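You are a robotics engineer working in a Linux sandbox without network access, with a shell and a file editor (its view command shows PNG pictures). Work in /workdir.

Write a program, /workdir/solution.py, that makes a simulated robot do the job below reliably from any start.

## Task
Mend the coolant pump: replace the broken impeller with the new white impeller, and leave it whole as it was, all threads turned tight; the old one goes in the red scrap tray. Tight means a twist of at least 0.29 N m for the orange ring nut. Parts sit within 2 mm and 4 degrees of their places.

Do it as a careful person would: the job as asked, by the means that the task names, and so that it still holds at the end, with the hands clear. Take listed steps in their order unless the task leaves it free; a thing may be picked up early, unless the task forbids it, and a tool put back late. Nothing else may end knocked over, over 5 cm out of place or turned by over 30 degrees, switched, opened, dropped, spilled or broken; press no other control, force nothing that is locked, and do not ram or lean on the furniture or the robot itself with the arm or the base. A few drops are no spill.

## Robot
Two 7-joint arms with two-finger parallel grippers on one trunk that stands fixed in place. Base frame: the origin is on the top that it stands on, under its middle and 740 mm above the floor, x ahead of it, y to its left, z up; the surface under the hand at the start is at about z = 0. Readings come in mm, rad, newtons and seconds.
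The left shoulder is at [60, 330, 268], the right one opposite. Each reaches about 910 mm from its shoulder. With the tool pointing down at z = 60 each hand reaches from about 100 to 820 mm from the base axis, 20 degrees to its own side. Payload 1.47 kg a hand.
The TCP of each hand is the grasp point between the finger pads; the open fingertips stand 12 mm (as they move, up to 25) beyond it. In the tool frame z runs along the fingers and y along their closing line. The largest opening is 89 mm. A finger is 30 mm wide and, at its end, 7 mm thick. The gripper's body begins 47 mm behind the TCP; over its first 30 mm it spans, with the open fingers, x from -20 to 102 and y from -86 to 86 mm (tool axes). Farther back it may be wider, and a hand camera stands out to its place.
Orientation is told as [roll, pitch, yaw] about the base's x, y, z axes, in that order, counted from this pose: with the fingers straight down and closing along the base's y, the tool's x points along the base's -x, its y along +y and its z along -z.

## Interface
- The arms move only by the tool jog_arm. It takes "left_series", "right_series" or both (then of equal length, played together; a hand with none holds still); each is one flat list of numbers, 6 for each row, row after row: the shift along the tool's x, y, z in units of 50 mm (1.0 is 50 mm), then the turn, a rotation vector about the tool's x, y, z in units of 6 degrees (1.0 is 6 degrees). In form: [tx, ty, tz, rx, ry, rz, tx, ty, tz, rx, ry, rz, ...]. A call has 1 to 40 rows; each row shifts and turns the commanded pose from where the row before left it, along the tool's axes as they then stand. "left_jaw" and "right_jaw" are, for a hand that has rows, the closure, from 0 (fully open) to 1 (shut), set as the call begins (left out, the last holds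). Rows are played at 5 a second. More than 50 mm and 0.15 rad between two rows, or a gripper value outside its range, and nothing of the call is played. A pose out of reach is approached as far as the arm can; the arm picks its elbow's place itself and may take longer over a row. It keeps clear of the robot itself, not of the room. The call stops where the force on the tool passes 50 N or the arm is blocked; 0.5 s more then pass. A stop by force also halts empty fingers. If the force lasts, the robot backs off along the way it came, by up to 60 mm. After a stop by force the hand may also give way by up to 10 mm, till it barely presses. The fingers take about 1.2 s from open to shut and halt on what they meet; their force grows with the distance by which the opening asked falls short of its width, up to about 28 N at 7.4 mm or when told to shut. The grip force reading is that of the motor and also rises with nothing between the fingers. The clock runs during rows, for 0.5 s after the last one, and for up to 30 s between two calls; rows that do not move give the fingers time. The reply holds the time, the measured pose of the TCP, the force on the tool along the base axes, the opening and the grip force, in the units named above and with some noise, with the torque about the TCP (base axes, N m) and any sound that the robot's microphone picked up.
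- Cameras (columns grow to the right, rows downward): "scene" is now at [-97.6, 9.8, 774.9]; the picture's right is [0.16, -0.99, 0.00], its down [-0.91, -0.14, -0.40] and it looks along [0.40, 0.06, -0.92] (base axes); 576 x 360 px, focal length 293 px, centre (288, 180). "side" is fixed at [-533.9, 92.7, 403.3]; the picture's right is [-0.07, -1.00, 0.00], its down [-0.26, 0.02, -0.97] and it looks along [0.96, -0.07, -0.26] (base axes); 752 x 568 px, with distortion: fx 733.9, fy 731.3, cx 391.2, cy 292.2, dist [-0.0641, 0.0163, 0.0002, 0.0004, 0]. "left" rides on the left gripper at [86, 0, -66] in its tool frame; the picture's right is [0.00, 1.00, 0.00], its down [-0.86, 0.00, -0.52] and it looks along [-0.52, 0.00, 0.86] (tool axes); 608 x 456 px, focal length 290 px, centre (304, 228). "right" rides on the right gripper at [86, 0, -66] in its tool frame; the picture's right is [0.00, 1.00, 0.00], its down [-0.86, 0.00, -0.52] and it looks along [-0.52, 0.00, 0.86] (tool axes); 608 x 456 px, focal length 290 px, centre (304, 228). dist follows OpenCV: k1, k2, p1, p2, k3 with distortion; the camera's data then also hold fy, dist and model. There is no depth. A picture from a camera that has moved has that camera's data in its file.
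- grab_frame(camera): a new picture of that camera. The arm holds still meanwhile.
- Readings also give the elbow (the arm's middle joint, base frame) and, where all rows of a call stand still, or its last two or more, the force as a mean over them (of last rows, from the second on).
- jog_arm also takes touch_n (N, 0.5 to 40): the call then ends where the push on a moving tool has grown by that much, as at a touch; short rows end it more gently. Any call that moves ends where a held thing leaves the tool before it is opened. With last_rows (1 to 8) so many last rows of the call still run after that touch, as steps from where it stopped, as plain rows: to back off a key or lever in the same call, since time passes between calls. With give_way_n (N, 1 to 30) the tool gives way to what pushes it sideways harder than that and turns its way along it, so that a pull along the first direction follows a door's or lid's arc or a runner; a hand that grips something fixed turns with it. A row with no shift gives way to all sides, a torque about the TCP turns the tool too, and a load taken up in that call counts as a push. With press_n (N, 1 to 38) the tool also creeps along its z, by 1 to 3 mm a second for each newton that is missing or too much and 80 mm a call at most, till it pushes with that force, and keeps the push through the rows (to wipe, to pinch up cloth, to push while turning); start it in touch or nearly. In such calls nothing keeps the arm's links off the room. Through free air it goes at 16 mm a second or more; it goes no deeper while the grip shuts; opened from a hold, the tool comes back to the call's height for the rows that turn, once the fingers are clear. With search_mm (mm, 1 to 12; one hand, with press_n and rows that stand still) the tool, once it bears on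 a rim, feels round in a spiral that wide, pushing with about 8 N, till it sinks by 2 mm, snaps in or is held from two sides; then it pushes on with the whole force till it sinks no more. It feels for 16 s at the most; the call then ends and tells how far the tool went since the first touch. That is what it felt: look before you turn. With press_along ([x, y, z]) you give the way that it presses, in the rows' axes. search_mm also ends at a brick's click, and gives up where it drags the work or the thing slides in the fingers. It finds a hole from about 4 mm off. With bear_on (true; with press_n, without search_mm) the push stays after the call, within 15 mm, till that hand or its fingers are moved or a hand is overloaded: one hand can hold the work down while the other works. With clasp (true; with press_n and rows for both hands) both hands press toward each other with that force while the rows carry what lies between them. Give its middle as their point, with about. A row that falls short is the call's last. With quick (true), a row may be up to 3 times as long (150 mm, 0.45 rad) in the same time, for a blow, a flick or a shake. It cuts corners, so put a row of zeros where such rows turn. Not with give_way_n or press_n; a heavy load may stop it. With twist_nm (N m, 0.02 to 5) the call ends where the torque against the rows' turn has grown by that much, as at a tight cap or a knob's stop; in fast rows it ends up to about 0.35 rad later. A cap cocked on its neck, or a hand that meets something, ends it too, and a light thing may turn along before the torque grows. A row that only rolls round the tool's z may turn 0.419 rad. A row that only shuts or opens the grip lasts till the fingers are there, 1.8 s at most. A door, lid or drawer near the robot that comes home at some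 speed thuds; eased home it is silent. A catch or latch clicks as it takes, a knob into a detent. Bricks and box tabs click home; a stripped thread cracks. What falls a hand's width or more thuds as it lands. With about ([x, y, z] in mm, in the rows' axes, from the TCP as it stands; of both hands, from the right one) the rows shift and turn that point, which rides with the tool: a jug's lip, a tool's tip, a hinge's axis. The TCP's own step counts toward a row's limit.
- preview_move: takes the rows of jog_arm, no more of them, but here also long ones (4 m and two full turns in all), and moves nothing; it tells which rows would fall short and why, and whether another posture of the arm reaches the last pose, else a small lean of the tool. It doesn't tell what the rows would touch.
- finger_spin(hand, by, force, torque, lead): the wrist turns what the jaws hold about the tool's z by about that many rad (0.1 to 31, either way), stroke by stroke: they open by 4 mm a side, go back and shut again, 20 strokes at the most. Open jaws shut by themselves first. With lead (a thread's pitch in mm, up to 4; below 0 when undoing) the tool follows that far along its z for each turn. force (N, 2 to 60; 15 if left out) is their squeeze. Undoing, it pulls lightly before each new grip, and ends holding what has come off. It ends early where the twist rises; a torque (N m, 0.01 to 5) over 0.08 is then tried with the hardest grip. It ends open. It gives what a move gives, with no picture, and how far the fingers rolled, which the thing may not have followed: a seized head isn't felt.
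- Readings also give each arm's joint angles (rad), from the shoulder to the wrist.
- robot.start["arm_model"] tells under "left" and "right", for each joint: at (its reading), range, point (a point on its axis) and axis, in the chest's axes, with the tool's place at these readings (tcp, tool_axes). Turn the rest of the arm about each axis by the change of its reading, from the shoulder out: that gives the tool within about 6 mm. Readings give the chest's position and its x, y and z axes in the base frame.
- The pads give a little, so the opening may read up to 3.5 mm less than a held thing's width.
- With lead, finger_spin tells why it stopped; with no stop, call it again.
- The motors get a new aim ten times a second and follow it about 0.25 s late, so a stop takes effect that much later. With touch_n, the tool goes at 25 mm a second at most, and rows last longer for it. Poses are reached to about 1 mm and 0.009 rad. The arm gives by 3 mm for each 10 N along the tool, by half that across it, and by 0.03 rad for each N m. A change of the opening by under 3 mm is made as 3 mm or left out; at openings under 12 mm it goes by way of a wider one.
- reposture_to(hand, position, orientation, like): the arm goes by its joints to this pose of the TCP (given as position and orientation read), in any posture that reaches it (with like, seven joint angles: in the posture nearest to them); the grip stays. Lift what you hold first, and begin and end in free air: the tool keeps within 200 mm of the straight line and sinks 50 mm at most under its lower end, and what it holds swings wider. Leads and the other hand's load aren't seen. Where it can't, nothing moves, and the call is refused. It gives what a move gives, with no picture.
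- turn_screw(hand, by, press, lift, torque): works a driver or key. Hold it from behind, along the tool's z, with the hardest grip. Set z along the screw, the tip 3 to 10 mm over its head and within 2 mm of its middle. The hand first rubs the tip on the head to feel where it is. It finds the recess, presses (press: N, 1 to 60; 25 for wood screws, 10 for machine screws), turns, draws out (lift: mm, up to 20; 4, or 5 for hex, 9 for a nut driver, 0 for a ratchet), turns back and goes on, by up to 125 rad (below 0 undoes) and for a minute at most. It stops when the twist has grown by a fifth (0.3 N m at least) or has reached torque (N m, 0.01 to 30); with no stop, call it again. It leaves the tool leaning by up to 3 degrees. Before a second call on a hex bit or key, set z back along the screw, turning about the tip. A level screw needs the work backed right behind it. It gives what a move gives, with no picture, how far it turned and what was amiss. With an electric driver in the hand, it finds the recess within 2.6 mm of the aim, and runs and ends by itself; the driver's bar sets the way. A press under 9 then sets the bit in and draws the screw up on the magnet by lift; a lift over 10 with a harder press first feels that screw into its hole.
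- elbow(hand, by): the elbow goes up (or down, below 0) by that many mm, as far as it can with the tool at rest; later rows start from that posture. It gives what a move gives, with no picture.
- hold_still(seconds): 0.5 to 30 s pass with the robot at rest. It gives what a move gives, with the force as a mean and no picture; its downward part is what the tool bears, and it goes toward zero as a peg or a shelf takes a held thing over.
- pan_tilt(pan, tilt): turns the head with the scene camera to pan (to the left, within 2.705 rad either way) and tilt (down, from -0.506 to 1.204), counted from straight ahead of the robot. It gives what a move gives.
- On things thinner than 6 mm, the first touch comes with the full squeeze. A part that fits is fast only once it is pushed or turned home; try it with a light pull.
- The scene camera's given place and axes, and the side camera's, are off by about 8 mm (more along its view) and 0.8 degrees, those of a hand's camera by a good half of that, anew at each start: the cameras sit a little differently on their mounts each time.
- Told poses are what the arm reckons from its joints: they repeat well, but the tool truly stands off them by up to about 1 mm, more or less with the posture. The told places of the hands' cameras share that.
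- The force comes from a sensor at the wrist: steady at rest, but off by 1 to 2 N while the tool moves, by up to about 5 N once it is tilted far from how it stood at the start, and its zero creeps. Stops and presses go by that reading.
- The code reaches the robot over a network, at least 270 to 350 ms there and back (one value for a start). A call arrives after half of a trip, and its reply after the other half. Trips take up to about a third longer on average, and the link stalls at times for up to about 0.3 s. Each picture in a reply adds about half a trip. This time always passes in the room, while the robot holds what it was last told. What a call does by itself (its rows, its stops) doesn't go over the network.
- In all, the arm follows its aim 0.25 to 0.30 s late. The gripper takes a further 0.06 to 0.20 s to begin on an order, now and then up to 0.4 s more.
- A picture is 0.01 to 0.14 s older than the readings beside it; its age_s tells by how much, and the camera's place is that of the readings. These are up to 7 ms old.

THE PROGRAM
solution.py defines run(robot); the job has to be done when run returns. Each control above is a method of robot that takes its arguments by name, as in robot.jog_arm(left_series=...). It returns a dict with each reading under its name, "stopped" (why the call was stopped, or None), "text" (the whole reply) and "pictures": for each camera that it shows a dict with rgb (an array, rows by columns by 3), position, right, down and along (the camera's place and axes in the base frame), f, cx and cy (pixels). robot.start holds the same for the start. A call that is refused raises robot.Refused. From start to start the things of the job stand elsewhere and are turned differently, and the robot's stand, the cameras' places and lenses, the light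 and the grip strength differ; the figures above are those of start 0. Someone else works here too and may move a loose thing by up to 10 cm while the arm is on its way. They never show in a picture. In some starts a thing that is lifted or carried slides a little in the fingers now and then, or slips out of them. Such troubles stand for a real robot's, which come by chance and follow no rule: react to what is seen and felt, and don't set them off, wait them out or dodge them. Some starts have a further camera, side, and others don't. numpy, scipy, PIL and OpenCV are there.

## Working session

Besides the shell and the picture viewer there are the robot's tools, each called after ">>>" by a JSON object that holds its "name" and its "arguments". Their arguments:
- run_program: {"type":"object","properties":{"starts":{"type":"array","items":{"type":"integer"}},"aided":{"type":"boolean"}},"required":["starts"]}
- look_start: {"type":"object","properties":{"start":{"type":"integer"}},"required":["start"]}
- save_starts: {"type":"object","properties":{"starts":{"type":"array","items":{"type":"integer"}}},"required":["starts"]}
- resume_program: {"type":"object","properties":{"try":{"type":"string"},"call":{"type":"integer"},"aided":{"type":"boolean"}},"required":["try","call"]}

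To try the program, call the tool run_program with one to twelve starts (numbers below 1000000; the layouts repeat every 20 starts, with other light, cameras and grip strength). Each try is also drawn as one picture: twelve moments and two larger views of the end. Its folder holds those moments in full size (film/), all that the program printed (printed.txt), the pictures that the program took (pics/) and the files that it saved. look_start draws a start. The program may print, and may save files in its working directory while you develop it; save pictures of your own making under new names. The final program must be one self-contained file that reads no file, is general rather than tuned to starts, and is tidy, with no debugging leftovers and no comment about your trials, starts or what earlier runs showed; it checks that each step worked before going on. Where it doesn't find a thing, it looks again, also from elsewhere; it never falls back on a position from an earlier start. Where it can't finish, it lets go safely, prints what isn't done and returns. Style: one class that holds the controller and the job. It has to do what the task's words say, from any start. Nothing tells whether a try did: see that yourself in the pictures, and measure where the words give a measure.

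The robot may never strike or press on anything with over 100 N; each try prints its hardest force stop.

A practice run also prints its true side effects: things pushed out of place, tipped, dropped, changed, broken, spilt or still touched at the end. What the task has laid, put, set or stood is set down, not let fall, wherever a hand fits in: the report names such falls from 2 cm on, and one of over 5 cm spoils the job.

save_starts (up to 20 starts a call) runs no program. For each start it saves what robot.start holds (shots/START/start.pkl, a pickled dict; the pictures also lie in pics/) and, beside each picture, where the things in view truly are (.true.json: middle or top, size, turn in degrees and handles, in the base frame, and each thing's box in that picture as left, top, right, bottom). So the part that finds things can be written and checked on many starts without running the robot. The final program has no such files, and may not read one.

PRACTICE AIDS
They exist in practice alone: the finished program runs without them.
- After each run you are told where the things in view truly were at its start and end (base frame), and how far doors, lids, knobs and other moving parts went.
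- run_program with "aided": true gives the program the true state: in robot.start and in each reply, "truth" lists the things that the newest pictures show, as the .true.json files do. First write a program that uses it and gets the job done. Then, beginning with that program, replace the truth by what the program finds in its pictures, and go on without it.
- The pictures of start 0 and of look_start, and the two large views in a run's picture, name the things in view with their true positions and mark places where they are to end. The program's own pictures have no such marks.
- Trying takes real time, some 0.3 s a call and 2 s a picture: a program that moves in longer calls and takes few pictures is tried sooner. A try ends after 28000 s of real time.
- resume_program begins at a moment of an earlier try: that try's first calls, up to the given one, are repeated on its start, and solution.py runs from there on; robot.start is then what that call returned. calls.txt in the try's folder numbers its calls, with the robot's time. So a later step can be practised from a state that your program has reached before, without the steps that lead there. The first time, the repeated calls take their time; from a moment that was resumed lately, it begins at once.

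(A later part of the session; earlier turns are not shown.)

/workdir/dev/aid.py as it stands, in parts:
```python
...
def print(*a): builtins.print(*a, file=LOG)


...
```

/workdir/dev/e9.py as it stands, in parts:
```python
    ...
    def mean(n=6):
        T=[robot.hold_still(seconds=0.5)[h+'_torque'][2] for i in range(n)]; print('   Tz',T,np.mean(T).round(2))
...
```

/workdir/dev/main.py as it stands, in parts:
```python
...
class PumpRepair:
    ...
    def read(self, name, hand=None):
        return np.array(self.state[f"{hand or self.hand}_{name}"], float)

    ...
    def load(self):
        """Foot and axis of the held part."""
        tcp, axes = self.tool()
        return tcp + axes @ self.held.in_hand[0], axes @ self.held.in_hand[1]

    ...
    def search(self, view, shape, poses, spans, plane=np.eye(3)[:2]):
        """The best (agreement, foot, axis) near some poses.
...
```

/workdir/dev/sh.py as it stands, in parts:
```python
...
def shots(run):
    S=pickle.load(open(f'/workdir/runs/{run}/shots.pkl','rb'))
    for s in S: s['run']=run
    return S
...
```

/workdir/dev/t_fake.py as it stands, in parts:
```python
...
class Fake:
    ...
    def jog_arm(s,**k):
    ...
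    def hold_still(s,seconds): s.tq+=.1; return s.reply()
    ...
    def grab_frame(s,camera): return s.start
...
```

```bash
cd /workdir && cat > /tmp/yaws.py <<'E'
import pickle,sys,glob
for d in sorted(glob.glob('runs/024_start*')):
    S=pickle.load(open(d+'/shots.pkl','rb'))
    N=[(s['n'],s['truth']['orange ring nut']) for s in S if 'orange ring nut' in s['truth']]
    print(d[-7:],N[0][1]['centre'],N[0][1]['yaw'],'->',[(n,o['centre'][2],o['yaw']) for n,o in N[-2:]])
print(N[0][1])
E
python3 /tmp/yaws.py; grep -h TIGHTEN runs/024_start5[0-3]/log.txt | cut -c1-200; cat runs/028_start51/printed.txt | cut -c1-200 | head -70
```

```text
start50 [226.0, 57.0, 120.0] -135.0 -> [(231, 120.0, -151.0), (297, 120.0, -167.0)]
start51 [226.0, 57.0, 120.0] -135.0 -> [(221, 120.0, -104.0), (287, 120.0, -116.0)]
start52 [156.0, -14.0, 120.0] -135.0 -> [(219, 120.0, -143.0), (285, 120.0, -154.0)]
start53 [226.0, 57.0, 120.0] -135.0 -> [(320, 120.0, -121.0), (386, 120.0, -137.0)]
start54 [226.0, 57.0, 120.0] -135.0 -> [(271, 120.0, -168.0), (337, 120.0, 173.0)]
start55 [170.0, -50.0, 120.0] -90.0 -> [(319, 120.0, -39.0), (385, 120.0, -54.0)]
start56 [297.0, 127.0, 120.0] -135.0 -> [(229, 120.0, -158.0), (295, 120.0, -176.0)]
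start57 [170.0, -50.0, 120.0] -90.0 -> [(218, 120.0, -83.0), (284, 120.0, -100.0)]
start58 [170.0, -50.0, 120.0] -90.0 -> [(220, 120.0, -124.0), (286, 120.0, -141.0)]
start59 [170.0, -50.0, 120.0] -90.0 -> [(240, 120.0, -69.0), (306, 120.0, -84.0)]
start60 [226.0, 57.0, 120.0] -135.0 -> [(238, 120.0, -142.0), (304, 120.0, -157.0)]
start61 [156.0, -14.0, 120.0] -135.0 -> [(232, 120.0, -109.0), (298, 120.0, -127.0)]
{'name': 'orange ring nut', 'centre': [156.0, -14.0, 120.0], 'size': [58.0, 58.0, 18.0], 'yaw': -135.0, 'tilt': 0, 'foot_top_z': [111.0, 129.0]}
#263 t=478 TIGHTEN True [0.01, 0.19, 0.25, 0.4, 0.28, 0.25, 0.34, 0.28, -0.04, -0.14, 0.31, 0.75, 0.13]
#295 t=516 TIGHTEN True [0.01, 0.19, 0.18, 0.59, 0.22, 0.03, 0.41, 0.29, 0.15, 0.38, -0.1, 0.12, 0.5]
#253 t=455 TIGHTEN True [-0.01, 0.19, 0.31, 0.49, 0.3, 0.41, 0.45, 0.1, 0.03, 0.34, 0.13, 0.01, 0.35]
#285 t=494 TIGHTEN True [-0.01, 0.15, 0.2, 0.06, 0.61, 0.56, 0.14, 0.33, 0.46, 0.34, 0.36, 0.2, 0.09]
#251 t=446 TIGHTEN True [0.0, 0.01, 0.02, 0.3, 0.48, 0.28, 0.53, 0.19, -0.02, 0.28, 0.09, -0.22, -0.05]
#283 t=486 TIGHTEN True [0.01, 0.2, 0.85, 0.44, 0.69, 0.61, 0.37, 0.49, 0.24, 0.5, 0.18, 0.3, 0.0]
#352 t=649 TIGHTEN True [-0.01, 0.26, 0.32, 0.38, 0.44, 0.27, 0.25, 0.2, 0.03, 0.19, 0.06, 0.22, -0.01]
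#384 t=688 TIGHTEN True [-0.01, 0.21, -0.03, 0.54, 0.46, 0.87, 0.27, 0.79, 0.57, 0.13, 0.55, 0.33, -0.11]
open [-0.01, -0.01, -0.01, -0.01] mean -0.01 hand 101.2 nut [-116.0] 77.5 0.0
shut [0.02, -0.19, -0.46, 0.01, -0.04, -0.08, 0.01, -0.32, -0.18, 0.04] mean -0.12 hand 100.7 nut [-116.0] 57.2 27.3
time: 519.4
left_position: [225.8, 57.4, 136.3]
left_orientation: [0.002, -0.004, 1.758]
left_contact_force: [-0.2, 0.5, 0.2]
left_mean force: [-0.15, 0.59, 0.37]
left_torque: [0.13, -0.3, 0.04]
left_grip_width: 57.2
left_grip_force: 27.3
left_joint angles: [1.248, -0.389, -0.229, 2.697, -0.115, 0.831, -0.271]
left_elbow: [51.0, 394.2, 559.1]
right_position: [475.2, -210.0, 870.8]
right_orientation: [-0.672, 1.245, 3.072]
right_contact_force: [0.7, 0.0, 0.4]
right_mean force: [0.72, -0.02, 0.41]
right_torque: [-0.05, 0.08, 0.1]
right_grip_width: 88.7
right_grip_force: 0.0
right_joint angles: [1.237, -0.279, -0.738, 0.942, 0.065, 1.108, -0.03]
right_elbow: [79.0, -383.1, 560.0]
chest position: [-0.1, -0.1, 268.0]
chest axes: [[1.0, 0.0, 0.0], [0.0, 1.0, 0.0], [0.0, 0.0, 1.0]]
head pan, tilt: [0.101, 1.148]
long [-0.4, -0.32, 0.01, -0.04] mean -0.19 hand 100.7 nut [-115.0] 57.2 26.9
cw [0.28, 0.23, -0.03, -0.5, -0.26, -0.31, -0.53, -0.44, -0.44, 0.13] mean -0.19 hand 99.7 nut [-115.0] 57.2 26.2
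cw [0.42, 0.31, -0.02, 0.05, -0.31, -0.1, -0.17, 0.37, 0.37, -0.23] mean 0.07 hand 98.7 nut [-115.0] 56.8 26.4
cw [0.61, 0.56, 0.53, 0.5, 0.25, -0.14, 0.12, 0.32, -0.1, 0.15] mean 0.28 hand 97.5 nut [-115.0] 57.2 26.7
cw [0.78, 0.46, 0.2, 0.5, 0.33, 0.4, 0.46, 0.2, 0.06, 0.12] mean 0.35 hand 96.0 nut [-115.0] 57.2 27.2
cw [0.2, 0.31, 0.09, 0.49, 0.15, 0.5, 0.47, 0.08, 0.01, 0.07] mean 0.24 hand 94.8 nut [-116.0] 57.2 27.3
cw [0.66, 0.25, 0.54, -0.01, 0.07, 0.44, 0.17, -0.01, 0.3, 0.02] mean 0.24 hand 93.2 nut [-116.0] 57.6 27.7
cw [0.13, 0.28, 0.06, 0.43, -0.07, 0.29, -0.11, 0.33, 0.14, 0.1] mean 0.16 hand 91.5 nut [-116.0] 57.6 28.1
cw [-0.05, -0.08, 0.0, -0.12, 0.03, 0.27, -0.13, -0.09, -0.11, 0.21] mean -0.01 hand 90.2 nut [-116.0] 57.6 28.9
long [0.27, -0.13, 0.18, -0.11] mean 0.05 hand 90.2 nut [-116.0] 57.6 28.2
ccw [0.13, 0.32, 0.32, -0.1, 0.29, -0.09, 0.07, 0.37, 0.11, -0.01] mean 0.14 hand 91.6 nut [-116.0] 57.6 26.8
ccw [0.36, 0.37, 0.03, 0.43, 0.07, 0.11, 0.26, 0.04, 0.4, 0.01] mean 0.21 hand 93.0 nut [-116.0] 57.6 26.3
ccw [0.01, 0.03, -0.02, 0.29, 0.44, 0.46, 0.46, 0.44, 0.46, 0.44] mean 0.30 hand 94.4 nut [-116.0] 57.2 26.3
ccw [-0.15, -0.08, 0.13, 0.5, 0.17, 0.06, -0.04, -0.04, 0.2, -0.16] mean 0.06 hand 95.8 nut [-116.0] 57.2 25.6
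ccw [-0.42, 0.15, 0.34, -0.3, 0.33, 0.33, 0.31, 0.31, 0.09, 0.09] mean 0.12 hand 96.9 nut [-116.0] 56.8 25.3
ccw [-0.57, -0.4, -0.38, 0.09, 0.18, 0.18, 0.19, -0.01, -0.1, 0.11] mean -0.07 hand 98.3 nut [-116.0] 56.8 25.3
ccw [-0.78, -0.58, 0.01, -0.65, -0.19, 0.05, -0.52, -0.05, -0.21, 0.05] mean -0.29 hand 99.6 nut [-116.0] 57.2 25.6
ccw [-0.22, -0.47, -0.18, -0.02, -0.27, -0.02, -0.2, -0.37, -0.42, 0.01] mean -0.22 hand 100.9 nut [-115.0] 57.2 25.7
ccw [-0.44, -0.46, -0.53, -0.17, -0.01, -0.53, -0.08, -0.12, -0.38, -0.23] mean -0.29 hand 102.5 nut [-114.0] 57.2 26.0
ccw [-0.17, -0.51, -0.33, -0.13, 0.03, -0.51, -0.02, -0.5, -0.4, -0.15] mean -0.27 hand 103.6 nut [-114.0] 57.6 26.0
ccw [-0.22, -0.01, 0.02, -0.05, -0.48, -0.24, -0.04, -0.06, -0.33, -0.2] mean -0.16 hand 105.2 nut [-113.0] 57.6 26.6
ccw [-0.26, -0.03, 0.02, -0.22, -0.25, 0.03, -0.43, -0.28, -0.07, -0.41] mean -0.19 hand 106.9 nut [-113.0] 57.6 26.6
ccw [-0.45, -0.21, -0.15, -0.01, -0.4, 0.11, 0.02, 0.15, -0.35, 0.13] mean -0.12 hand 108.3 nut [-112.0] 57.6 27.6
ccw [-0.34, -0.34, 0.12, -0.36, 0.15, -0.36, 0.1, -0.37, -0.26, -0.27] mean -0.19 hand 109.6 nut [-112.0] 58.0 27.5
```

```bash
cd /workdir && sed -n 1,48p runs/024_start51/calls.txt | cut -c1-150; sed -n 1,25p runs/024_start51/log.txt | cut -c1-170
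```

```text
1 4.0 s reposture_to
2 7.8 s reposture_to
3 9.2 s pan_tilt
4 9.5 s grab_frame
5 16.6 s reposture_to
6 16.9 s preview_move
7 19.6 s jog_arm
8 19.9 s grab_frame
9 21.6 s jog_arm
10 21.9 s preview_move
11 22.3 s preview_move
12 24.1 s jog_arm
13 24.4 s grab_frame
14 27.1 s jog_arm
15 27.4 s grab_frame
16 30.0 s jog_arm
17 30.3 s grab_frame
18 31.8 s preview_move
19 35.6 s jog_arm
20 35.9 s grab_frame
21 37.5 s preview_move
22 46.3 s jog_arm
23 46.6 s grab_frame
24 48.0 s preview_move
25 51.5 s jog_arm
26 51.8 s grab_frame
27 53.1 s jog_arm
28 55.6 s jog_arm
29 55.9 s grab_frame
30 57.3 s jog_arm
31 58.5 s jog_arm
32 58.8 s preview_move
33 59.1 s preview_move
34 60.1 s jog_arm
35 61.2 s jog_arm
36 63.5 s jog_arm
37 68.5 s jog_arm
38 70.0 s jog_arm
39 70.3 s preview_move
40 75.2 s jog_arm
41 76.2 s jog_arm
42 78.6 s jog_arm
43 84.3 s jog_arm
44 86.5 s jog_arm
45 86.8 s preview_move
46 91.7 s jog_arm
47 92.8 s jog_arm
48 95.0 s jog_arm
#0 t=0 == STEP find the pump and the tray
   #1 reposture_to t=4.0 left p=[475.1, 209.7, 871.1]
   #2 reposture_to t=7.8 right p=[475.5, -209.6, 870.7]
#4 t=9 tray True [384. 228.   0.] 45 None
   #5 reposture_to t=16.6 left p=[246.4, 39.6, 340.0]
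#7 t=20 travel left [227.  70. 215.] [123.   0.] cpu 0.1
#17 t=30 mount [ 0.57 -3.66  8.24] [5.24 5.39 7.54] pump [226.    56.83   0.  ] [226.0, 57.0, 120.0]
#17 t=30 == STEP find the new impeller
#19 t=36 travel left [166. 153. 280.] [-125.    0.] cpu 0.2
#20 t=36 scan new impeller [0.53] mid [60. 82. 26.] tilt 0/0 err [-1.5  0.5 -0.5]
#22 t=46 travel left [136.  82. 170.] [-425.    0.] cpu 0.3
#23 t=46 scan new impeller [0.66] mid [61. 83. 27.] tilt 0/0 err [ 0.2  0.6 -0.4]
#23 t=46 == STEP bring the ring nut to the bench
#25 t=52 travel left [226.  57. 136.] [-65.   0.] cpu 0.2
#26 t=52 spot ring nut [0.77] mid [226.  57. 120.] tilt 0/0 err [0.4 0.3 0.4]
#29 t=56 spot ring nut [0.81] mid [226.  57. 121.] tilt 0/0 err [0.2 0.2 0.6]
#37 t=68 roll 6.00 stop=False z 138.7 F [ 0.2  0.  -2.4] T 0.02
#43 t=84 roll 6.00 stop=False z 140.3 F [-0.2 -0.5 -1.5] T 0.04
#49 t=101 roll 6.00 stop=False z 142.2 F [-0.5 -0.8 -0.6] T 0.03
#56 t=112 roll 1.50 stop=False z 142.8 F [-0.7  0.   0.1] T -0.01
#61 t=121 travel left [378.  56.  25.] [-93.   0.] cpu 0.6
#64 t=124 load ring nut [0.88, 0.88, 0.88] slid [ 0.3 -0.   0.5] mid [378.  56.  38.] tilt 0/0 err [-0.4 -0.1  0.1]
#68 t=131 lowered high 0.1 F [-0.4 -0.4 -0.4]
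#71 t=134 spot ring nut [0.92] mid [379.  56.   9.] tilt 0/0 err [-0.2  0.4  0.1]
#71 t=134 == STEP bring the inlet cover to the bench
```

```bash
cd /workdir && cat > solution.py <<'E'
import numpy as np
def run(robot):
    s=robot.start
    h=min(("left","right"),key=lambda h:s[h+"_position"][2])
    def jog(rows,**k): return robot.jog_arm(**{h+"_series":rows,**{(h+"_jaw" if a=="jaw" else a):b for a,b in k.items()}})
    def yaw():
        r=robot.grab_frame(camera=h); return [o["yaw"] for o in r["truth"] if o["name"]=="orange ring nut" and "centre" in o]
    def T(tag,n=10,sec=0.5):
        R=[robot.hold_still(seconds=sec) for _ in range(n)]; t=[r[h+"_torque"][2] for r in R]
        print(tag,"mean %.2f sd %.2f"%(np.mean(t),np.std(t)),"hand %.1f"%np.degrees(R[-1][h+"_orientation"][2]),"nut",yaw(),R[-1][h+"_grip_width"])
        return R[-1]
    T("open",3)
    jog([0.]*6,jaw=1.0); T("shut")
    for i in range(24):
        jog([0,0,0,0,0,-np.degrees(0.025)/6]); T("ccw")
    jog([0.]*6,jaw=0.12); jog([0.]*6,jaw=1.0)
    for i in range(30):
        jog([0,0,0,0,0,np.degrees(0.025)/6]); T("cw")
E
```

```text
(no output)
```

>>> {"name": "resume_program", "arguments": {"try": "024_start51", "call": 35, "aided": true}}

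```text
start 51: the program ran to its end; ended at 870 s after 666 calls; force stops 0; side effects: cp nut is still touched; picture: runs/029_start51/film.png
truly, at the start (base frame, mm): white impeller middle [61.0, 82.0, 27.0], turned 72.0 degrees; grey inlet cover middle [226.0, 57.0, 135.0], turned -135.0 degrees; orange ring nut middle [226.0, 57.0, 120.0], turned -135.0 degrees; red scrap tray top [382.0, 212.0, 4.0], turned -135.0 degrees; leaflet middle [622.0, 60.0, 133.0], turned -131.0 degrees; red scrap tray middle [382.0, 212.0, 15.0], turned -135.0 degrees
truly, at the end (base frame, mm): white impeller middle [61.0, 82.0, 27.0], turned 72.0 degrees; grey inlet cover middle [226.0, 57.0, 135.0], turned -135.0 degrees; orange ring nut middle [226.0, 57.0, 120.0], turned -140.0 degrees; red scrap tray top [382.0, 212.0, 4.0], turned -135.0 degrees; red scrap tray middle [382.0, 212.0, 15.0], turned -135.0 degrees; leaflet middle [622.0, 60.0, 133.0], turned -131.0 degrees
6.0] 56.8
ccw mean 0.00 sd 0.06 hand -67.8 nut [-124.0] 56.8
ccw mean 0.00 sd 0.06 hand -66.7 nut [-123.0] 56.8
ccw mean 0.01 sd 0.04 hand -65.2 nut [-121.0] 56.8
ccw mean 0.01 sd 0.03 hand -63.7 nut [-120.0] 56.8
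ccw mean 0.01 sd 0.04 hand -62.1 nut [-118.0] 56.8
ccw mean 0.01 sd 0.04 hand -60.8 nut [-117.0] 56.8
ccw mean 0.00 sd 0.03 hand -59.4 nut [-116.0] 56.8
ccw mean 0.01 sd 0.04 hand -57.9 nut [-114.0] 56.8
ccw mean 0.00 sd 0.04 hand -56.6 nut [-113.0] 56.8
ccw mean -0.01 sd 0.05 hand -55.2 nut [-111.0] 56.8
ccw mean -0.01 sd 0.04 hand -53.8 nut [-110.0] 56.8
ccw mean 0.00 sd 0.04 hand -52.1 nut [-108.0] 56.8
ccw mean 0.00 sd 0.04 hand -50.9 nut [-107.0] 56.8
ccw mean -0.01 sd 0.04 hand -49.3 nut [-106.0] 56.8
ccw mean 0.01 sd 0.05 hand -47.8 nut [-104.0] 56.8
ccw mean -0.02 sd 0.04 hand -46.6 nut [-103.0] 56.8
ccw mean -0.01 sd 0.04 hand -45.1 nut [-101.0] 56.8
ccw mean -0.01 sd 0.06 hand -43.7 nut [-100.0] 56.8
ccw mean -0.01 sd 0.04 hand -42.3 nut [-98.0] 56.8
cw mean -0.01 sd 0.05 hand -43.7 nut [-100.0] 56.8
cw mean -0.01 sd 0.04 hand -44.9 nut [-101.0] 56.8
cw mean -0.01 sd 0.05 hand -46.6 nut [-103.0] 56.8
cw mean -0.02 sd 0.05 hand -47.6 nut [-104.0] 56.8
cw mean 0.00 sd 0.04 hand -49.3 nut [-106.0] 56.8
cw mean -0.01 sd 0.03 hand -50.9 nut [-107.0] 56.8
cw mean 0.01 sd 0.04 hand -52.2 nut [-108.0] 56.8
cw mean -0.00 sd 0.04 hand -53.4 nut [-110.0] 56.8
cw mean -0.01 sd 0.04 hand -54.8 nut [-111.0] 56.8
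cw mean -0.02 sd 0.04 hand -56.7 nut [-113.0] 56.8
cw mean -0.01 sd 0.05 hand -57.8 nut [-114.0] 56.8
cw mean -0.01 sd 0.03 hand -59.6 nut [-116.0] 56.8
cw mean 0.00 sd 0.04 hand -60.6 nut [-117.0] 56.8
cw mean -0.01 sd 0.04 hand -62.2 nut [-118.0] 56.8
cw mean -0.01 sd 0.04 hand -63.4 nut [-120.0] 56.8
cw mean -0.02 sd 0.05 hand -65.1 nut [-121.0] 56.8
cw mean -0.02 sd 0.05 hand -66.7 nut [-123.0] 56.8
cw mean 0.04 sd 0.05 hand -68.1 nut [-124.0] 56.8
cw mean 0.01 sd 0.08 hand -69.5 nut [-126.0] 56.8
cw mean 0.00 sd 0.11 hand -70.7 nut [-127.0] 56.8
cw mean 0.11 sd 0.11 hand -72.2 nut [-128.0] 56.8
cw mean -0.05 sd 0.17 hand -73.6 nut [-130.0] 56.8
cw mean 0.01 sd 0.08 hand -75.2 nut [-131.0] 56.8
cw mean 0.07 sd 0.09 hand -76.7 nut [-133.0] 56.8
cw mean 0.09 sd 0.11 hand -77.8 nut [-134.0] 56.8
cw mean 0.11 sd 0.14 hand -79.2 nut [-135.0] 56.8
cw mean 0.12 sd 0.11 hand -80.6 nut [-136.0] 56.8
cw mean 0.16 sd 0.09 hand -81.9 nut [-137.0] 56.8
cw mean 0.20 sd 0.15 hand -83.4 nut [-139.0] 56.8
cw mean 0.27 sd 0.10 hand -84.7 nut [-140.0] 56.8
```

```bash
cd /workdir && head -16 runs/029_start51/printed.txt | cut -c1-120
```

```text
open mean -0.00 sd 0.00 hand -76.7 nut [-135.0] 78.1
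shut mean -0.11 sd 0.14 hand -76.7 nut [-134.0] 57.2
ccw mean 0.01 sd 0.13 hand -75.2 nut [-132.0] 56.8
ccw mean 0.02 sd 0.16 hand -73.7 nut [-130.0] 56.8
ccw mean 0.03 sd 0.13 hand -72.2 nut [-128.0] 56.8
ccw mean -0.02 sd 0.10 hand -70.8 nut [-127.0] 56.8
ccw mean -0.03 sd 0.07 hand -69.4 nut [-126.0] 56.8
ccw mean 0.00 sd 0.06 hand -67.8 nut [-124.0] 56.8
ccw mean 0.00 sd 0.06 hand -66.7 nut [-123.0] 56.8
ccw mean 0.01 sd 0.04 hand -65.2 nut [-121.0] 56.8
ccw mean 0.01 sd 0.03 hand -63.7 nut [-120.0] 56.8
ccw mean 0.01 sd 0.04 hand -62.1 nut [-118.0] 56.8
ccw mean 0.01 sd 0.04 hand -60.8 nut [-117.0] 56.8
ccw mean 0.00 sd 0.03 hand -59.4 nut [-116.0] 56.8
ccw mean 0.01 sd 0.04 hand -57.9 nut [-114.0] 56.8
ccw mean 0.00 sd 0.04 hand -56.6 nut [-113.0] 56.8
```

```bash
cd /workdir && cat > solution.py <<'E'
import numpy as np
def run(robot):
    s=robot.start
    h=min(("left","right"),key=lambda h:s[h+"_position"][2])
    def jog(rows,**k): return robot.jog_arm(**{h+"_series":rows,**{(h+"_jaw" if a=="jaw" else a):b for a,b in k.items()}})
    def yaw():
        r=robot.grab_frame(camera=h); return [o["yaw"] for o in r["truth"] if o["name"]=="orange ring nut" and "centre" in o][0]
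    log=open("curve.txt","w",buffering=1)
    def T(tag,n=8,sec=0.5):
        R=[robot.hold_still(seconds=sec) for _ in range(n)]; t=[r[h+"_torque"][2] for r in R]
        print(tag,"%.2f sd %.2f"%(np.mean(t),np.std(t)),"hand %.0f"%np.degrees(R[-1][h+"_orientation"][2]),"nut %.0f"%yaw(),file=log)
    jog([0,0,0.1,0,0,0]*7)
    T("open",2)
    jog([0.]*6,jaw=1.0); T("shut")
    for i in range(24):
        jog([0,0,0,0,0,-np.degrees(0.035)/6]); T("ccw")
    jog([0.]*6,jaw=0.12); jog([0.]*6,jaw=1.0)
    for i in range(34):
        jog([0,0,0,0,0,np.degrees(0.035)/6]); T("cw")
E
```

```text
(no output)
```

>>> {"name": "resume_program", "arguments": {"try": "024_start51", "call": 287, "aided": true}}

```text
start 51: the program ran to its end; ended at 1214 s after 596 calls; force stops 0; side effects: cp nut is still touched; picture: runs/030_start51/film.png
truly, at the start (base frame, mm): white impeller middle [61.0, 82.0, 27.0], turned 72.0 degrees; grey inlet cover middle [226.0, 57.0, 135.0], turned -135.0 degrees; orange ring nut middle [226.0, 57.0, 120.0], turned -135.0 degrees; red scrap tray top [382.0, 212.0, 4.0], turned -135.0 degrees; leaflet middle [622.0, 60.0, 133.0], turned -131.0 degrees; red scrap tray middle [382.0, 212.0, 15.0], turned -135.0 degrees
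truly, at the end (base frame, mm): grey inlet cover middle [226.0, 57.0, 135.0], turned -136.0 degrees; orange ring nut middle [226.0, 57.0, 120.0], turned -117.0 degrees; broken impeller middle [381.0, 213.0, 31.0], turned -135.0 degrees; red scrap tray top [382.0, 212.0, 4.0], turned -135.0 degrees; red scrap tray middle [382.0, 212.0, 15.0], turned -135.0 degrees; leaflet middle [622.0, 60.0, 133.0], turned -131.0 degrees
```

```bash
cd /workdir && d=$(ls -d runs/* | tail -1); echo $d; paste - - < $d/curve.txt
```

```text
runs/030_start51
open -0.01 sd 0.00 hand 101 nut -116	shut -0.18 sd 0.21 hand 101 nut -116
ccw -0.21 sd 0.13 hand 103 nut -115	ccw -0.22 sd 0.18 hand 105 nut -115
ccw -0.07 sd 0.21 hand 107 nut -115	ccw -0.10 sd 0.24 hand 109 nut -115
ccw 0.07 sd 0.17 hand 111 nut -115	ccw 0.06 sd 0.19 hand 114 nut -114
ccw 0.11 sd 0.16 hand 116 nut -114	ccw 0.18 sd 0.22 hand 118 nut -115
ccw 0.26 sd 0.23 hand 120 nut -115	ccw 0.06 sd 0.29 hand 121 nut -115
ccw -0.22 sd 0.24 hand 123 nut -114	ccw -0.02 sd 0.24 hand 125 nut -111
ccw -0.20 sd 0.12 hand 127 nut -110	ccw -0.22 sd 0.14 hand 129 nut -108
ccw -0.15 sd 0.10 hand 131 nut -106	ccw -0.15 sd 0.06 hand 133 nut -104
ccw -0.13 sd 0.07 hand 136 nut -102	ccw -0.04 sd 0.04 hand 138 nut -100
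ccw -0.04 sd 0.03 hand 140 nut -98	ccw 0.01 sd 0.03 hand 142 nut -95
ccw -0.01 sd 0.02 hand 143 nut -93	ccw -0.06 sd 0.00 hand 145 nut -91
ccw -0.06 sd 0.00 hand 147 nut -89	ccw -0.06 sd 0.00 hand 149 nut -87
cw 0.01 sd 0.00 hand 148 nut -89	cw -0.01 sd 0.01 hand 146 nut -91
cw -0.00 sd 0.00 hand 144 nut -93	cw -0.01 sd 0.02 hand 142 nut -95
cw 0.04 sd 0.01 hand 140 nut -97	cw -0.01 sd 0.04 hand 138 nut -99
cw 0.10 sd 0.02 hand 136 nut -101	cw 0.06 sd 0.09 hand 134 nut -103
cw 0.07 sd 0.12 hand 132 nut -105	cw 0.22 sd 0.06 hand 130 nut -107
cw 0.31 sd 0.05 hand 128 nut -108	cw 0.08 sd 0.26 hand 126 nut -110
cw 0.15 sd 0.26 hand 124 nut -112	cw 0.13 sd 0.24 hand 122 nut -114
cw 0.35 sd 0.24 hand 120 nut -115	cw 0.21 sd 0.23 hand 118 nut -116
cw 0.31 sd 0.23 hand 116 nut -116	cw 0.13 sd 0.20 hand 114 nut -116
cw 0.03 sd 0.16 hand 112 nut -116	cw -0.03 sd 0.22 hand 109 nut -116
cw 0.09 sd 0.26 hand 107 nut -116	cw -0.10 sd 0.20 hand 105 nut -116
cw -0.14 sd 0.19 hand 103 nut -116	cw -0.23 sd 0.16 hand 101 nut -116
cw -0.32 sd 0.21 hand 99 nut -116	cw 0.17 sd 0.19 hand 98 nut -116
cw 0.37 sd 0.29 hand 96 nut -116	cw 0.18 sd 0.20 hand 94 nut -116
cw 0.17 sd 0.20 hand 92 nut -117	cw 0.13 sd 0.21 hand 89 nut -117
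cw 0.06 sd 0.19 hand 88 nut -117	cw -0.04 sd 0.13 hand 85 nut -117
cw 0.04 sd 0.20 hand 83 nut -117	cw -0.12 sd 0.19 hand 81 nut -117
```

```bash
cd /workdir && cat > /tmp/gs.py <<'E'
import pickle,glob,re
out=[]
for d in sorted(glob.glob('runs/02[24]_start*'))+sorted(glob.glob('runs/02[01]_start*')):
    try: S=pickle.load(open(d+'/shots.pkl','rb'))
    except Exception as e: continue
    g=[s['state'][s['camera']+'_grip_force'] for s in S if s['held'] and s['camera']!='scene']
    N=[(s['n'],s['truth']['orange ring nut']['yaw']) for s in S if 'orange ring nut' in s['truth']]
    tw=[l for l in open(d+'/log.txt') if 'TIGHTEN' in l]
    if g and tw: out.append((round(sum(g)/len(g),1),d[5:],N[-2:],len(tw),[max(eval(l[l.index('['):])) for l in tw]))
for o in sorted(out)[:8]+sorted(out)[-3:]: print(o)
print(len(out))
E
python3 /tmp/gs.py
```

```text
(22.9, '021_start20', [(369, -122.0), (435, -139.0)], 2, [0.57, 0.71])
(24.8, '024_start50', [(231, -151.0), (297, -167.0)], 2, [0.75, 0.59])
(25.6, '021_start35', [(292, -43.0), (358, -58.0)], 2, [0.66, 0.88])
(25.7, '022_start35', [(356, -56.0), (422, -71.0)], 2, [0.76, 0.79])
(27.3, '020_start37', [(496, 72.0), (562, 60.0)], 2, [0.72, 0.62])
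(27.5, '020_start29', [(343, -118.0), (409, -135.0)], 2, [0.59, 0.58])
(27.5, '020_start31', [(309, -84.0), (375, -102.0)], 2, [0.71, 0.63])
(27.5, '021_start27', [(334, 44.0), (400, 28.0)], 2, [0.48, 0.63])
(27.8, '024_start59', [(240, -69.0), (306, -84.0)], 2, [0.64, 0.65])
(27.9, '020_start23', [(350, -82.0), (416, -96.0)], 2, [0.59, 0.62])
(27.9, '024_start51', [(221, -104.0), (287, -116.0)], 2, [0.49, 0.61])
34
```

```bash
cd /workdir && sed -i 's/for i in range(34):/for i in range(20):/' solution.py && sed -n 432,438p runs/021_start20/calls.txt
```

```text
432 788.3 s hold_still
433 790.4 s jog_arm
434 792.3 s jog_arm
435 792.7 s grab_frame
436 793.4 s preview_move
437 796.2 s jog_arm
438 798.8 s reposture_to
```

>>> {"name": "resume_program", "arguments": {"try": "021_start20", "call": 435, "aided": true}}

```text
start 20: the program ran to its end; ended at 1382 s after 456 calls; force stops 0; side effects: cp nut is still touched; picture: runs/031_start20/film.png
truly, at the start (base frame, mm): white impeller middle [103.0, -179.0, 27.0], turned -156.0 degrees; grey inlet cover middle [226.0, 57.0, 135.0], turned -135.0 degrees; orange ring nut middle [226.0, 57.0, 120.0], turned -135.0 degrees; broken impeller middle [226.0, 57.0, 111.0], turned -135.0 degrees; red scrap tray top [382.0, 212.0, 4.0], turned -135.0 degrees; red scrap tray middle [382.0, 212.0, 15.0], turned -135.0 degrees; leaflet middle [591.0, 56.0, 133.0], turned -139.0 degrees
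truly, at the end (base frame, mm): white impeller middle [226.0, 57.0, 111.0], turned 90.0 degrees; grey inlet cover middle [227.0, 57.0, 135.0], turned -171.0 degrees; orange ring nut middle [226.0, 57.0, 120.0], turned -133.0 degrees; broken impeller middle [384.0, 208.0, 31.0], turned -137.0 degrees; red scrap tray top [382.0, 212.0, 4.0], turned -135.0 degrees; red scrap tray middle [382.0, 212.0, 15.0], turned -135.0 degrees; leaflet middle [591.0, 56.0, 133.0], turned -139.0 degrees
```

```bash
cd /workdir && d=$(ls -d runs/* | tail -1); echo $d; paste - - < $d/curve.txt
```

```text
runs/031_start20
open 0.00 sd 0.00 hand 72 nut -139	shut 0.14 sd 0.15 hand 72 nut -139
ccw 0.21 sd 0.22 hand 74 nut -139	ccw -0.23 sd 0.17 hand 76 nut -138
ccw -0.19 sd 0.21 hand 77 nut -138	ccw -0.20 sd 0.23 hand 79 nut -137
ccw -0.10 sd 0.16 hand 81 nut -135	ccw -0.13 sd 0.15 hand 83 nut -133
ccw -0.20 sd 0.12 hand 85 nut -131	ccw -0.18 sd 0.05 hand 87 nut -129
ccw -0.12 sd 0.06 hand 89 nut -127	ccw -0.10 sd 0.05 hand 92 nut -124
ccw -0.05 sd 0.04 hand 94 nut -122	ccw -0.03 sd 0.02 hand 96 nut -120
ccw -0.02 sd 0.01 hand 98 nut -117	ccw -0.02 sd 0.01 hand 100 nut -115
ccw -0.02 sd 0.01 hand 102 nut -113	ccw -0.00 sd 0.01 hand 104 nut -111
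ccw -0.02 sd 0.01 hand 106 nut -108	ccw -0.03 sd 0.01 hand 108 nut -106
ccw -0.01 sd 0.02 hand 110 nut -104	ccw -0.01 sd 0.01 hand 112 nut -102
ccw -0.03 sd 0.00 hand 114 nut -100	ccw -0.03 sd 0.01 hand 116 nut -98
ccw 0.00 sd 0.00 hand 118 nut -96	ccw -0.01 sd 0.00 hand 120 nut -94
cw 0.03 sd 0.01 hand 118 nut -96	cw 0.03 sd 0.01 hand 116 nut -98
cw 0.03 sd 0.01 hand 114 nut -100	cw 0.02 sd 0.01 hand 112 nut -102
cw 0.04 sd 0.01 hand 110 nut -104	cw 0.04 sd 0.01 hand 108 nut -106
cw 0.02 sd 0.01 hand 106 nut -108	cw 0.03 sd 0.00 hand 104 nut -110
cw 0.01 sd 0.01 hand 102 nut -112	cw 0.04 sd 0.01 hand 100 nut -114
cw 0.05 sd 0.00 hand 98 nut -116	cw 0.02 sd 0.01 hand 96 nut -118
cw 0.05 sd 0.01 hand 94 nut -120	cw 0.08 sd 0.01 hand 92 nut -122
cw 0.14 sd 0.03 hand 90 nut -124	cw 0.15 sd 0.03 hand 88 nut -126
cw 0.20 sd 0.04 hand 86 nut -128	cw 0.22 sd 0.08 hand 84 nut -130
cw 0.19 sd 0.09 hand 82 nut -131	cw 0.25 sd 0.17 hand 80 nut -133
```

```bash
cd /workdir && cat > /tmp/cv.py <<'E'
import pickle,cv2,numpy as np
S=pickle.load(open('runs/024_start51/shots.pkl','rb'))
print({k:(o.get('size'),o.get('handles')) for s in S for k,o in s['truth'].items()})
ims=[]
for s in S:
    if s['by'][-1] in('reach_for','put') and 70<s['n']<200:
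        ims.append((s['n'],cv2.imdecode(s['picture']['rgb'],1)))
print([n for n,_ in ims])
pick=[ims[i][1][60:330,150:460] for i in range(min(len(ims),12))]
while len(pick)%4: pick.append(pick[0]*0)
sheet=np.vstack([np.hstack(pick[i:i+4]) for i in range(0,len(pick),4)])
cv2.imwrite('/tmp/b.png',sheet[...,::-1])
E
python3 /tmp/cv.py
```

```text
{'white impeller': ([38.0, 38.0, 53.0], None), 'grey inlet cover': ([49.0, 49.0, 41.0], None), 'orange ring nut': ([58.0, 58.0, 18.0], None), 'broken impeller': ([38.0, 38.0, 53.0], None), 'red scrap tray': ([150.0, 110.0, 30.0], None), 'leaflet': ([420.0, 193.0, 265.0], None)}
[71, 74, 77, 93, 96, 99, 115, 118, 121, 138, 141, 144, 161, 164, 167, 183, 186, 189]
```

View /tmp/b.png

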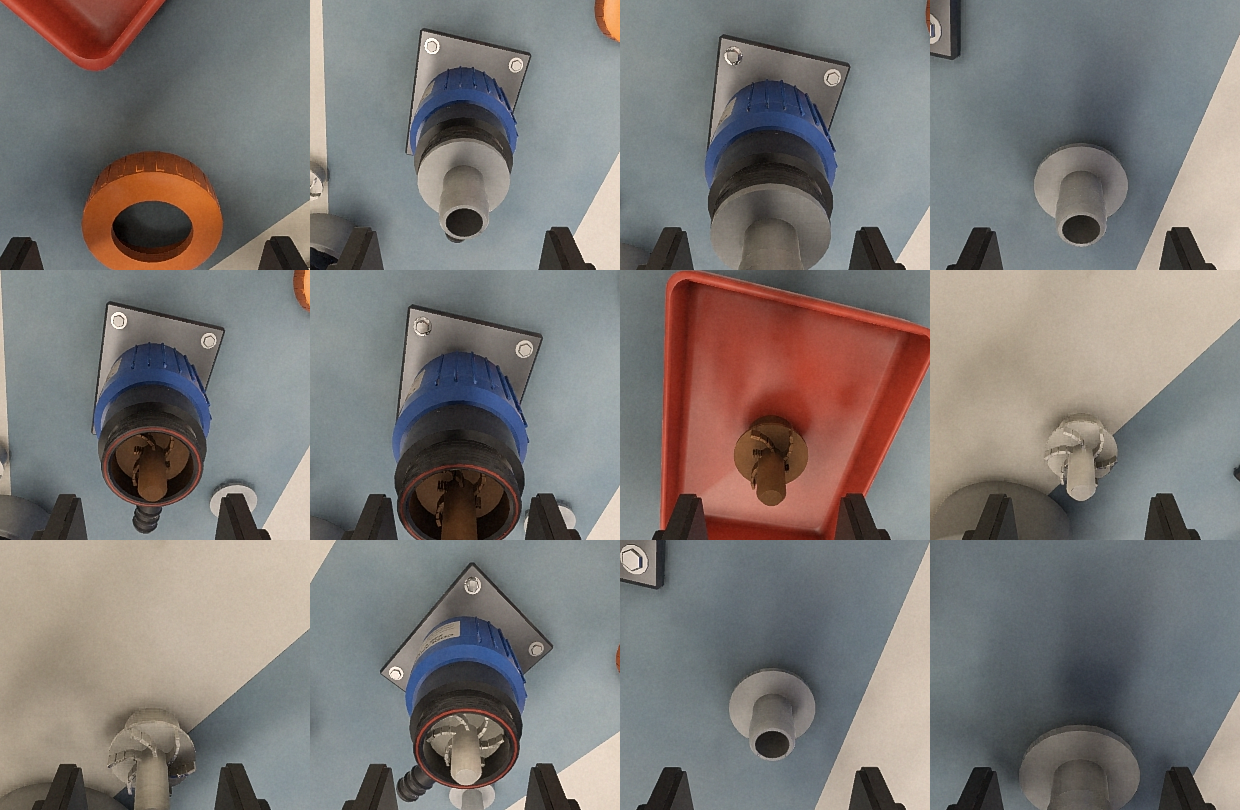

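```bash
cd /workdir && cat > /tmp/lint.py <<'E'
import ast,re,sys
src=open('dev/main.py').read(); t=ast.parse(src)
print('long',[i+1 for i,l in enumerate(src.split('\n')) if len(l)>120])
for n in ast.walk(t):
    if isinstance(n,ast.FunctionDef):
        if n.name not in('__init__','run') and len(re.findall(r'\b'+n.name+r'\b',src))<2: print('unused def',n.name)
        st={x.id for x in ast.walk(n) if isinstance(x,ast.Name) and isinstance(x.ctx,ast.Store)}|{a.arg for a in n.args.args}
        ld={x.id for x in ast.walk(n) if isinstance(x,ast.Name) and isinstance(x.ctx,ast.Load)}
        u=st-ld-{'_','self'}
        if u: print(n.name,'unused',u)
for n in t.body:
    if isinstance(n,ast.Assign):
        k=n.targets[0].id
        if len(re.findall(r'\b'+k+r'\b',src))<2: print('unused const',k)
attrs={x.attr for x in ast.walk(t) if isinstance(x,ast.Attribute) and isinstance(x.ctx,ast.Store)}
lds={x.attr for x in ast.walk(t) if isinstance(x,ast.Attribute) and isinstance(x.ctx,ast.Load)}
print('stored only',attrs-lds)
print([l.strip() for l in src.split('\n') if re.search(r'open\(|truth|print\(|TODO|start \d|trial\b',l)])
E
python3 /tmp/lint.py; cp dev/main.py dev/main_v4.py; cp dev/main.py solution.py
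```

```text
long []
stored only set()
['def misses(trial):', 'for (view, *rest), (pixels, normals) in zip(scene(trial), edges)])', 'print(f"Mishap: {mishap}.")', 'print(f"Could not {step[0]}. Not done: {\'; \'.join(undone + [\'the ring nut is not tightened\'])}.")', 'print("The pump is mended and the broken impeller is in the scrap tray.")']
```

>>> {"name": "run_program", "arguments": {"starts": [200,201,202,203,204,205,206,207,208,209,210,211], "aided": false}}

```text
start 200: the program ran to its end; ended at 297 s after 234 calls; force stops 0; side effects: none; picture: runs/032_start200/film.png
truly, at the start (base frame, mm): white impeller middle [103.0, -179.0, 27.0], turned -156.0 degrees; grey inlet cover middle [226.0, 57.0, 135.0], turned -135.0 degrees; orange ring nut middle [226.0, 57.0, 120.0], turned -135.0 degrees; red scrap tray top [382.0, 212.0, 4.0], turned -135.0 degrees; red scrap tray middle [382.0, 212.0, 15.0], turned -135.0 degrees; leaflet middle [591.0, 56.0, 133.0], turned -139.0 degrees
truly, at the end (base frame, mm): white impeller middle [129.0, -201.0, 20.0], turned -135.0 degrees; grey inlet cover middle [268.0, -77.0, 21.0], turned -105.0 degrees; orange ring nut middle [193.0, -152.0, 9.0], turned -134.0 degrees; broken impeller middle [380.0, 208.0, 31.0], turned -135.0 degrees; red scrap tray top [382.0, 212.0, 4.0], turned -135.0 degrees
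Mishap: the new impeller slipped out of the fingers.
Mishap: there is no clear way to the new impeller.
Mishap: there is no clear way to the new impeller.
Mishap: there is no clear way to the new impeller.
Mishap: there is no clear way to the new impeller.
Mishap: there is no clear way to the new impeller.
Mishap: there is no clear way to the new impeller.
Could not bring the new impeller to the pump. Not done: the new impeller is not set in the pump; the inlet cover is not set in the pump; the ring nut is not set in the pump; the ring nut is not tightened.

start 201: the program ran to its end; ended at 535 s after 298 calls; force stops 0; side effects: none; picture: runs/032_start201/film.png
truly, at the start (base frame, mm): white impeller middle [162.0, 111.0, 27.0], turned 162.0 degrees; grey inlet cover middle [156.0, -14.0, 135.0], turned -135.0 degrees; orange ring nut middle [156.0, -14.0, 120.0], turned -135.0 degrees; red scrap tray top [311.0, 141.0, 4.0], turned -135.0 degrees; leaflet middle [562.0, 28.0, 133.0], turned -130.0 degrees; red scrap tray middle [311.0, 141.0, 15.0], turned -135.0 degrees
truly, at the end (base frame, mm): white impeller middle [156.0, -14.0, 111.0], turned -166.0 degrees; grey inlet cover middle [156.0, -14.0, 135.0], turned -106.0 degrees; orange ring nut middle [156.0, -14.0, 120.0], turned -124.0 degrees; broken impeller middle [308.0, 141.0, 31.0], turned -135.0 degrees; red scrap tray top [311.0, 141.0, 4.0], turned -135.0 degrees
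The pump is mended and the broken impeller is in the scrap tray.

start 202: the program ran to its end; ended at 492 s after 289 calls; force stops 0; side effects: none; picture: runs/032_start202/film.png
truly, at the start (base frame, mm): white impeller middle [86.0, 87.0, 27.0], turned -14.0 degrees; grey inlet cover middle [226.0, 57.0, 135.0], turned -135.0 degrees; orange ring nut middle [226.0, 57.0, 120.0], turned -135.0 degrees; red scrap tray top [382.0, 212.0, 4.0], turned -135.0 degrees; leaflet middle [530.0, 64.0, 133.0], turned -125.0 degrees; red scrap tray middle [382.0, 212.0, 15.0], turned -135.0 degrees
truly, at the end (base frame, mm): white impeller middle [226.0, 56.0, 111.0], turned 16.0 degrees; grey inlet cover middle [226.0, 56.0, 135.0], turned -135.0 degrees; orange ring nut middle [226.0, 57.0, 120.0], turned -89.0 degrees; broken impeller middle [380.0, 212.0, 31.0], turned -135.0 degrees; red scrap tray top [382.0, 212.0, 4.0], turned -135.0 degrees
The pump is mended and the broken impeller is in the scrap tray.

start 203: the program ran to its end; ended at 483 s after 289 calls; force stops 0; side effects: none; picture: runs/032_start203/film.png
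truly, at the start (base frame, mm): white impeller middle [195.0, -133.0, 27.0], turned 155.0 degrees; grey inlet cover middle [170.0, 0.0, 135.0], turned -90.0 degrees; orange ring nut middle [170.0, 0.0, 120.0], turned -90.0 degrees; red scrap tray top [170.0, 220.0, 4.0], turned -90.0 degrees; leaflet middle [450.0, 357.0, 133.0], turned -64.0 degrees
truly, at the end (base frame, mm): white impeller middle [170.0, 0.0, 111.0], turned 155.0 degrees; grey inlet cover middle [170.0, 0.0, 135.0], turned 150.0 degrees; orange ring nut middle [170.0, 0.0, 120.0], turned -45.0 degrees; broken impeller middle [168.0, 220.0, 31.0], turned -150.0 degrees; red scrap tray top [170.0, 220.0, 4.0], turned -90.0 degrees
The pump is mended and the broken impeller is in the scrap tray.

start 204: the program ran to its end; ended at 506 s after 291 calls; force stops 0; side effects: none; picture: runs/032_start204/film.png
truly, at the start (base frame, mm): white impeller middle [117.0, 117.0, 27.0], turned -39.0 degrees; grey inlet cover middle [156.0, -14.0, 135.0], turned -135.0 degrees; orange ring nut middle [156.0, -14.0, 120.0], turned -135.0 degrees; red scrap tray top [311.0, 142.0, 4.0], turned -135.0 degrees; red scrap tray middle [311.0, 142.0, 15.0], turned -135.0 degrees; leaflet middle [598.0, 106.0, 133.0], turned -122.0 degrees
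truly, at the end (base frame, mm): white impeller middle [155.0, -14.0, 111.0], turned -61.0 degrees; grey inlet cover middle [155.0, -14.0, 135.0], turned -165.0 degrees; orange ring nut middle [156.0, -14.0, 120.0], turned -165.0 degrees; broken impeller middle [308.0, 144.0, 31.0], turned -135.0 degrees; red scrap tray top [311.0, 142.0, 4.0], turned -135.0 degrees
The pump is mended and the broken impeller is in the scrap tray.

start 205: the program ran to its end; ended at 504 s after 288 calls; force stops 0; side effects: none; picture: runs/032_start205/film.png
truly, at the start (base frame, mm): white impeller middle [55.0, -93.0, 27.0], turned 92.0 degrees; grey inlet cover middle [170.0, -150.0, 135.0], turned -90.0 degrees; orange ring nut middle [170.0, -150.0, 120.0], turned -90.0 degrees; red scrap tray top [170.0, 70.0, 4.0], turned -90.0 degrees; leaflet middle [442.0, 211.0, 133.0], turned -62.0 degrees
truly, at the end (base frame, mm): white impeller middle [170.0, -150.0, 111.0], turned 98.0 degrees; grey inlet cover middle [170.0, -150.0, 135.0], turned -88.0 degrees; orange ring nut middle [170.0, -150.0, 120.0], turned -65.0 degrees; broken impeller middle [168.0, 75.0, 31.0], turned -179.0 degrees; red scrap tray top [170.0, 70.0, 4.0], turned -90.0 degrees
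The pump is mended and the broken impeller is in the scrap tray.

start 206: the program ran to its end; ended at 493 s after 287 calls; force stops 0; side effects: none; picture: runs/032_start206/film.png
truly, at the start (base frame, mm): white impeller middle [173.0, -124.0, 27.0], turned 177.0 degrees; grey inlet cover middle [156.0, -14.0, 135.0], turned -135.0 degrees; orange ring nut middle [156.0, -14.0, 120.0], turned -135.0 degrees; red scrap tray top [311.0, 142.0, 4.0], turned -135.0 degrees; leaflet middle [598.0, 107.0, 133.0], turned -123.0 degrees; red scrap tray middle [311.0, 142.0, 15.0], turned -135.0 degrees
truly, at the end (base frame, mm): white impeller middle [155.0, -14.0, 111.0], turned 176.0 degrees; grey inlet cover middle [155.0, -14.0, 135.0], turned 44.0 degrees; orange ring nut middle [156.0, -14.0, 120.0], turned -179.0 degrees; broken impeller middle [312.0, 140.0, 31.0], turned -135.0 degrees; red scrap tray top [311.0, 142.0, 4.0], turned -135.0 degrees
The pump is mended and the broken impeller is in the scrap tray.

start 207: the program ran to its end; ended at 475 s after 288 calls; force stops 0; side effects: none; picture: runs/032_start207/film.png
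truly, at the start (base frame, mm): white impeller middle [151.0, 103.0, 27.0], turned 39.0 degrees; grey inlet cover middle [156.0, -14.0, 135.0], turned -135.0 degrees; orange ring nut middle [156.0, -14.0, 120.0], turned -135.0 degrees; red scrap tray top [311.0, 142.0, 4.0], turned -135.0 degrees; leaflet middle [571.0, 21.0, 133.0], turned -123.0 degrees; red scrap tray middle [311.0, 142.0, 15.0], turned -135.0 degrees
truly, at the end (base frame, mm): white impeller middle [155.0, -14.0, 111.0], turned 69.0 degrees; grey inlet cover middle [156.0, -15.0, 135.0], turned -136.0 degrees; orange ring nut middle [156.0, -14.0, 120.0], turned -133.0 degrees; broken impeller middle [310.0, 139.0, 31.0], turned -134.0 degrees; red scrap tray top [311.0, 142.0, 4.0], turned -135.0 degrees
The pump is mended and the broken impeller is in the scrap tray.

start 208: the program ran to its end; ended at 526 s after 298 calls; force stops 0; side effects: none; picture: runs/032_start208/film.png
truly, at the start (base frame, mm): white impeller middle [236.0, -185.0, 27.0], turned 74.0 degrees; grey inlet cover middle [170.0, 0.0, 135.0], turned -90.0 degrees; orange ring nut middle [170.0, 0.0, 120.0], turned -90.0 degrees; red scrap tray top [170.0, 220.0, 4.0], turned -90.0 degrees; leaflet middle [427.0, 282.0, 133.0], turned -63.0 degrees
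truly, at the end (base frame, mm): white impeller middle [170.0, 0.0, 111.0], turned 74.0 degrees; grey inlet cover middle [170.0, 0.0, 135.0], turned -120.0 degrees; orange ring nut middle [170.0, 0.0, 120.0], turned -87.0 degrees; broken impeller middle [172.0, 220.0, 31.0], turned -60.0 degrees; red scrap tray top [170.0, 220.0, 4.0], turned -90.0 degrees
Mishap: the inlet cover is not where it was.
The pump is mended and the broken impeller is in the scrap tray.

start 209: the program ran to its end; ended at 506 s after 289 calls; force stops 0; side effects: none; picture: runs/032_start209/film.png
truly, at the start (base frame, mm): white impeller middle [231.0, -103.0, 27.0], turned -12.0 degrees; grey inlet cover middle [170.0, 0.0, 135.0], turned -90.0 degrees; orange ring nut middle [170.0, 0.0, 120.0], turned -90.0 degrees; red scrap tray top [170.0, 220.0, 4.0], turned -90.0 degrees; leaflet middle [404.0, 376.0, 133.0], turned -81.0 degrees; red scrap tray middle [170.0, 220.0, 15.0], turned -90.0 degrees
truly, at the end (base frame, mm): white impeller middle [170.0, 0.0, 111.0], turned -12.0 degrees; grey inlet cover middle [170.0, 0.0, 135.0], turned -59.0 degrees; orange ring nut middle [170.0, 0.0, 120.0], turned -124.0 degrees; broken impeller middle [172.0, 220.0, 31.0], turned -59.0 degrees; red scrap tray top [170.0, 220.0, 4.0], turned -90.0 degrees
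The pump is mended and the broken impeller is in the scrap tray.

start 210: the program ran to its end; ended at 502 s after 290 calls; force stops 0; side effects: none; picture: runs/032_start210/film.png
truly, at the start (base frame, mm): white impeller middle [286.0, -68.0, 27.0], turned -161.0 degrees; grey inlet cover middle [226.0, 57.0, 135.0], turned -135.0 degrees; orange ring nut middle [226.0, 57.0, 120.0], turned -135.0 degrees; broken impeller middle [226.0, 57.0, 111.0], turned -135.0 degrees; red scrap tray top [382.0, 212.0, 4.0], turned -135.0 degrees; red scrap tray middle [382.0, 212.0, 15.0], turned -135.0 degrees; leaflet middle [589.0, 82.0, 133.0], turned -137.0 degrees
truly, at the end (base frame, mm): white impeller middle [226.0, 57.0, 111.0], turned -161.0 degrees; grey inlet cover middle [226.0, 57.0, 135.0], turned -96.0 degrees; orange ring nut middle [226.0, 57.0, 120.0], turned -100.0 degrees; broken impeller middle [381.0, 208.0, 31.0], turned -135.0 degrees; red scrap tray top [382.0, 212.0, 4.0], turned -135.0 degrees
The pump is mended and the broken impeller is in the scrap tray.

start 211: the program ran to its end; ended at 474 s after 288 calls; force stops 0; side effects: none; picture: runs/032_start211/film.png
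truly, at the start (base frame, mm): white impeller middle [61.0, 82.0, 27.0], turned 72.0 degrees; grey inlet cover middle [226.0, 57.0, 135.0], turned -135.0 degrees; orange ring nut middle [226.0, 57.0, 120.0], turned -135.0 degrees; red scrap tray top [382.0, 212.0, 4.0], turned -135.0 degrees; leaflet middle [622.0, 60.0, 133.0], turned -131.0 degrees; red scrap tray middle [382.0, 212.0, 15.0], turned -135.0 degrees
truly, at the end (base frame, mm): white impeller middle [226.0, 56.0, 111.0], turned 72.0 degrees; grey inlet cover middle [227.0, 56.0, 135.0], turned -140.0 degrees; orange ring nut middle [226.0, 57.0, 120.0], turned 156.0 degrees; broken impeller middle [380.0, 212.0, 31.0], turned -135.0 degrees; red scrap tray top [382.0, 212.0, 4.0], turned -135.0 degrees
The pump is mended and the broken impeller is in the scrap tray.
```

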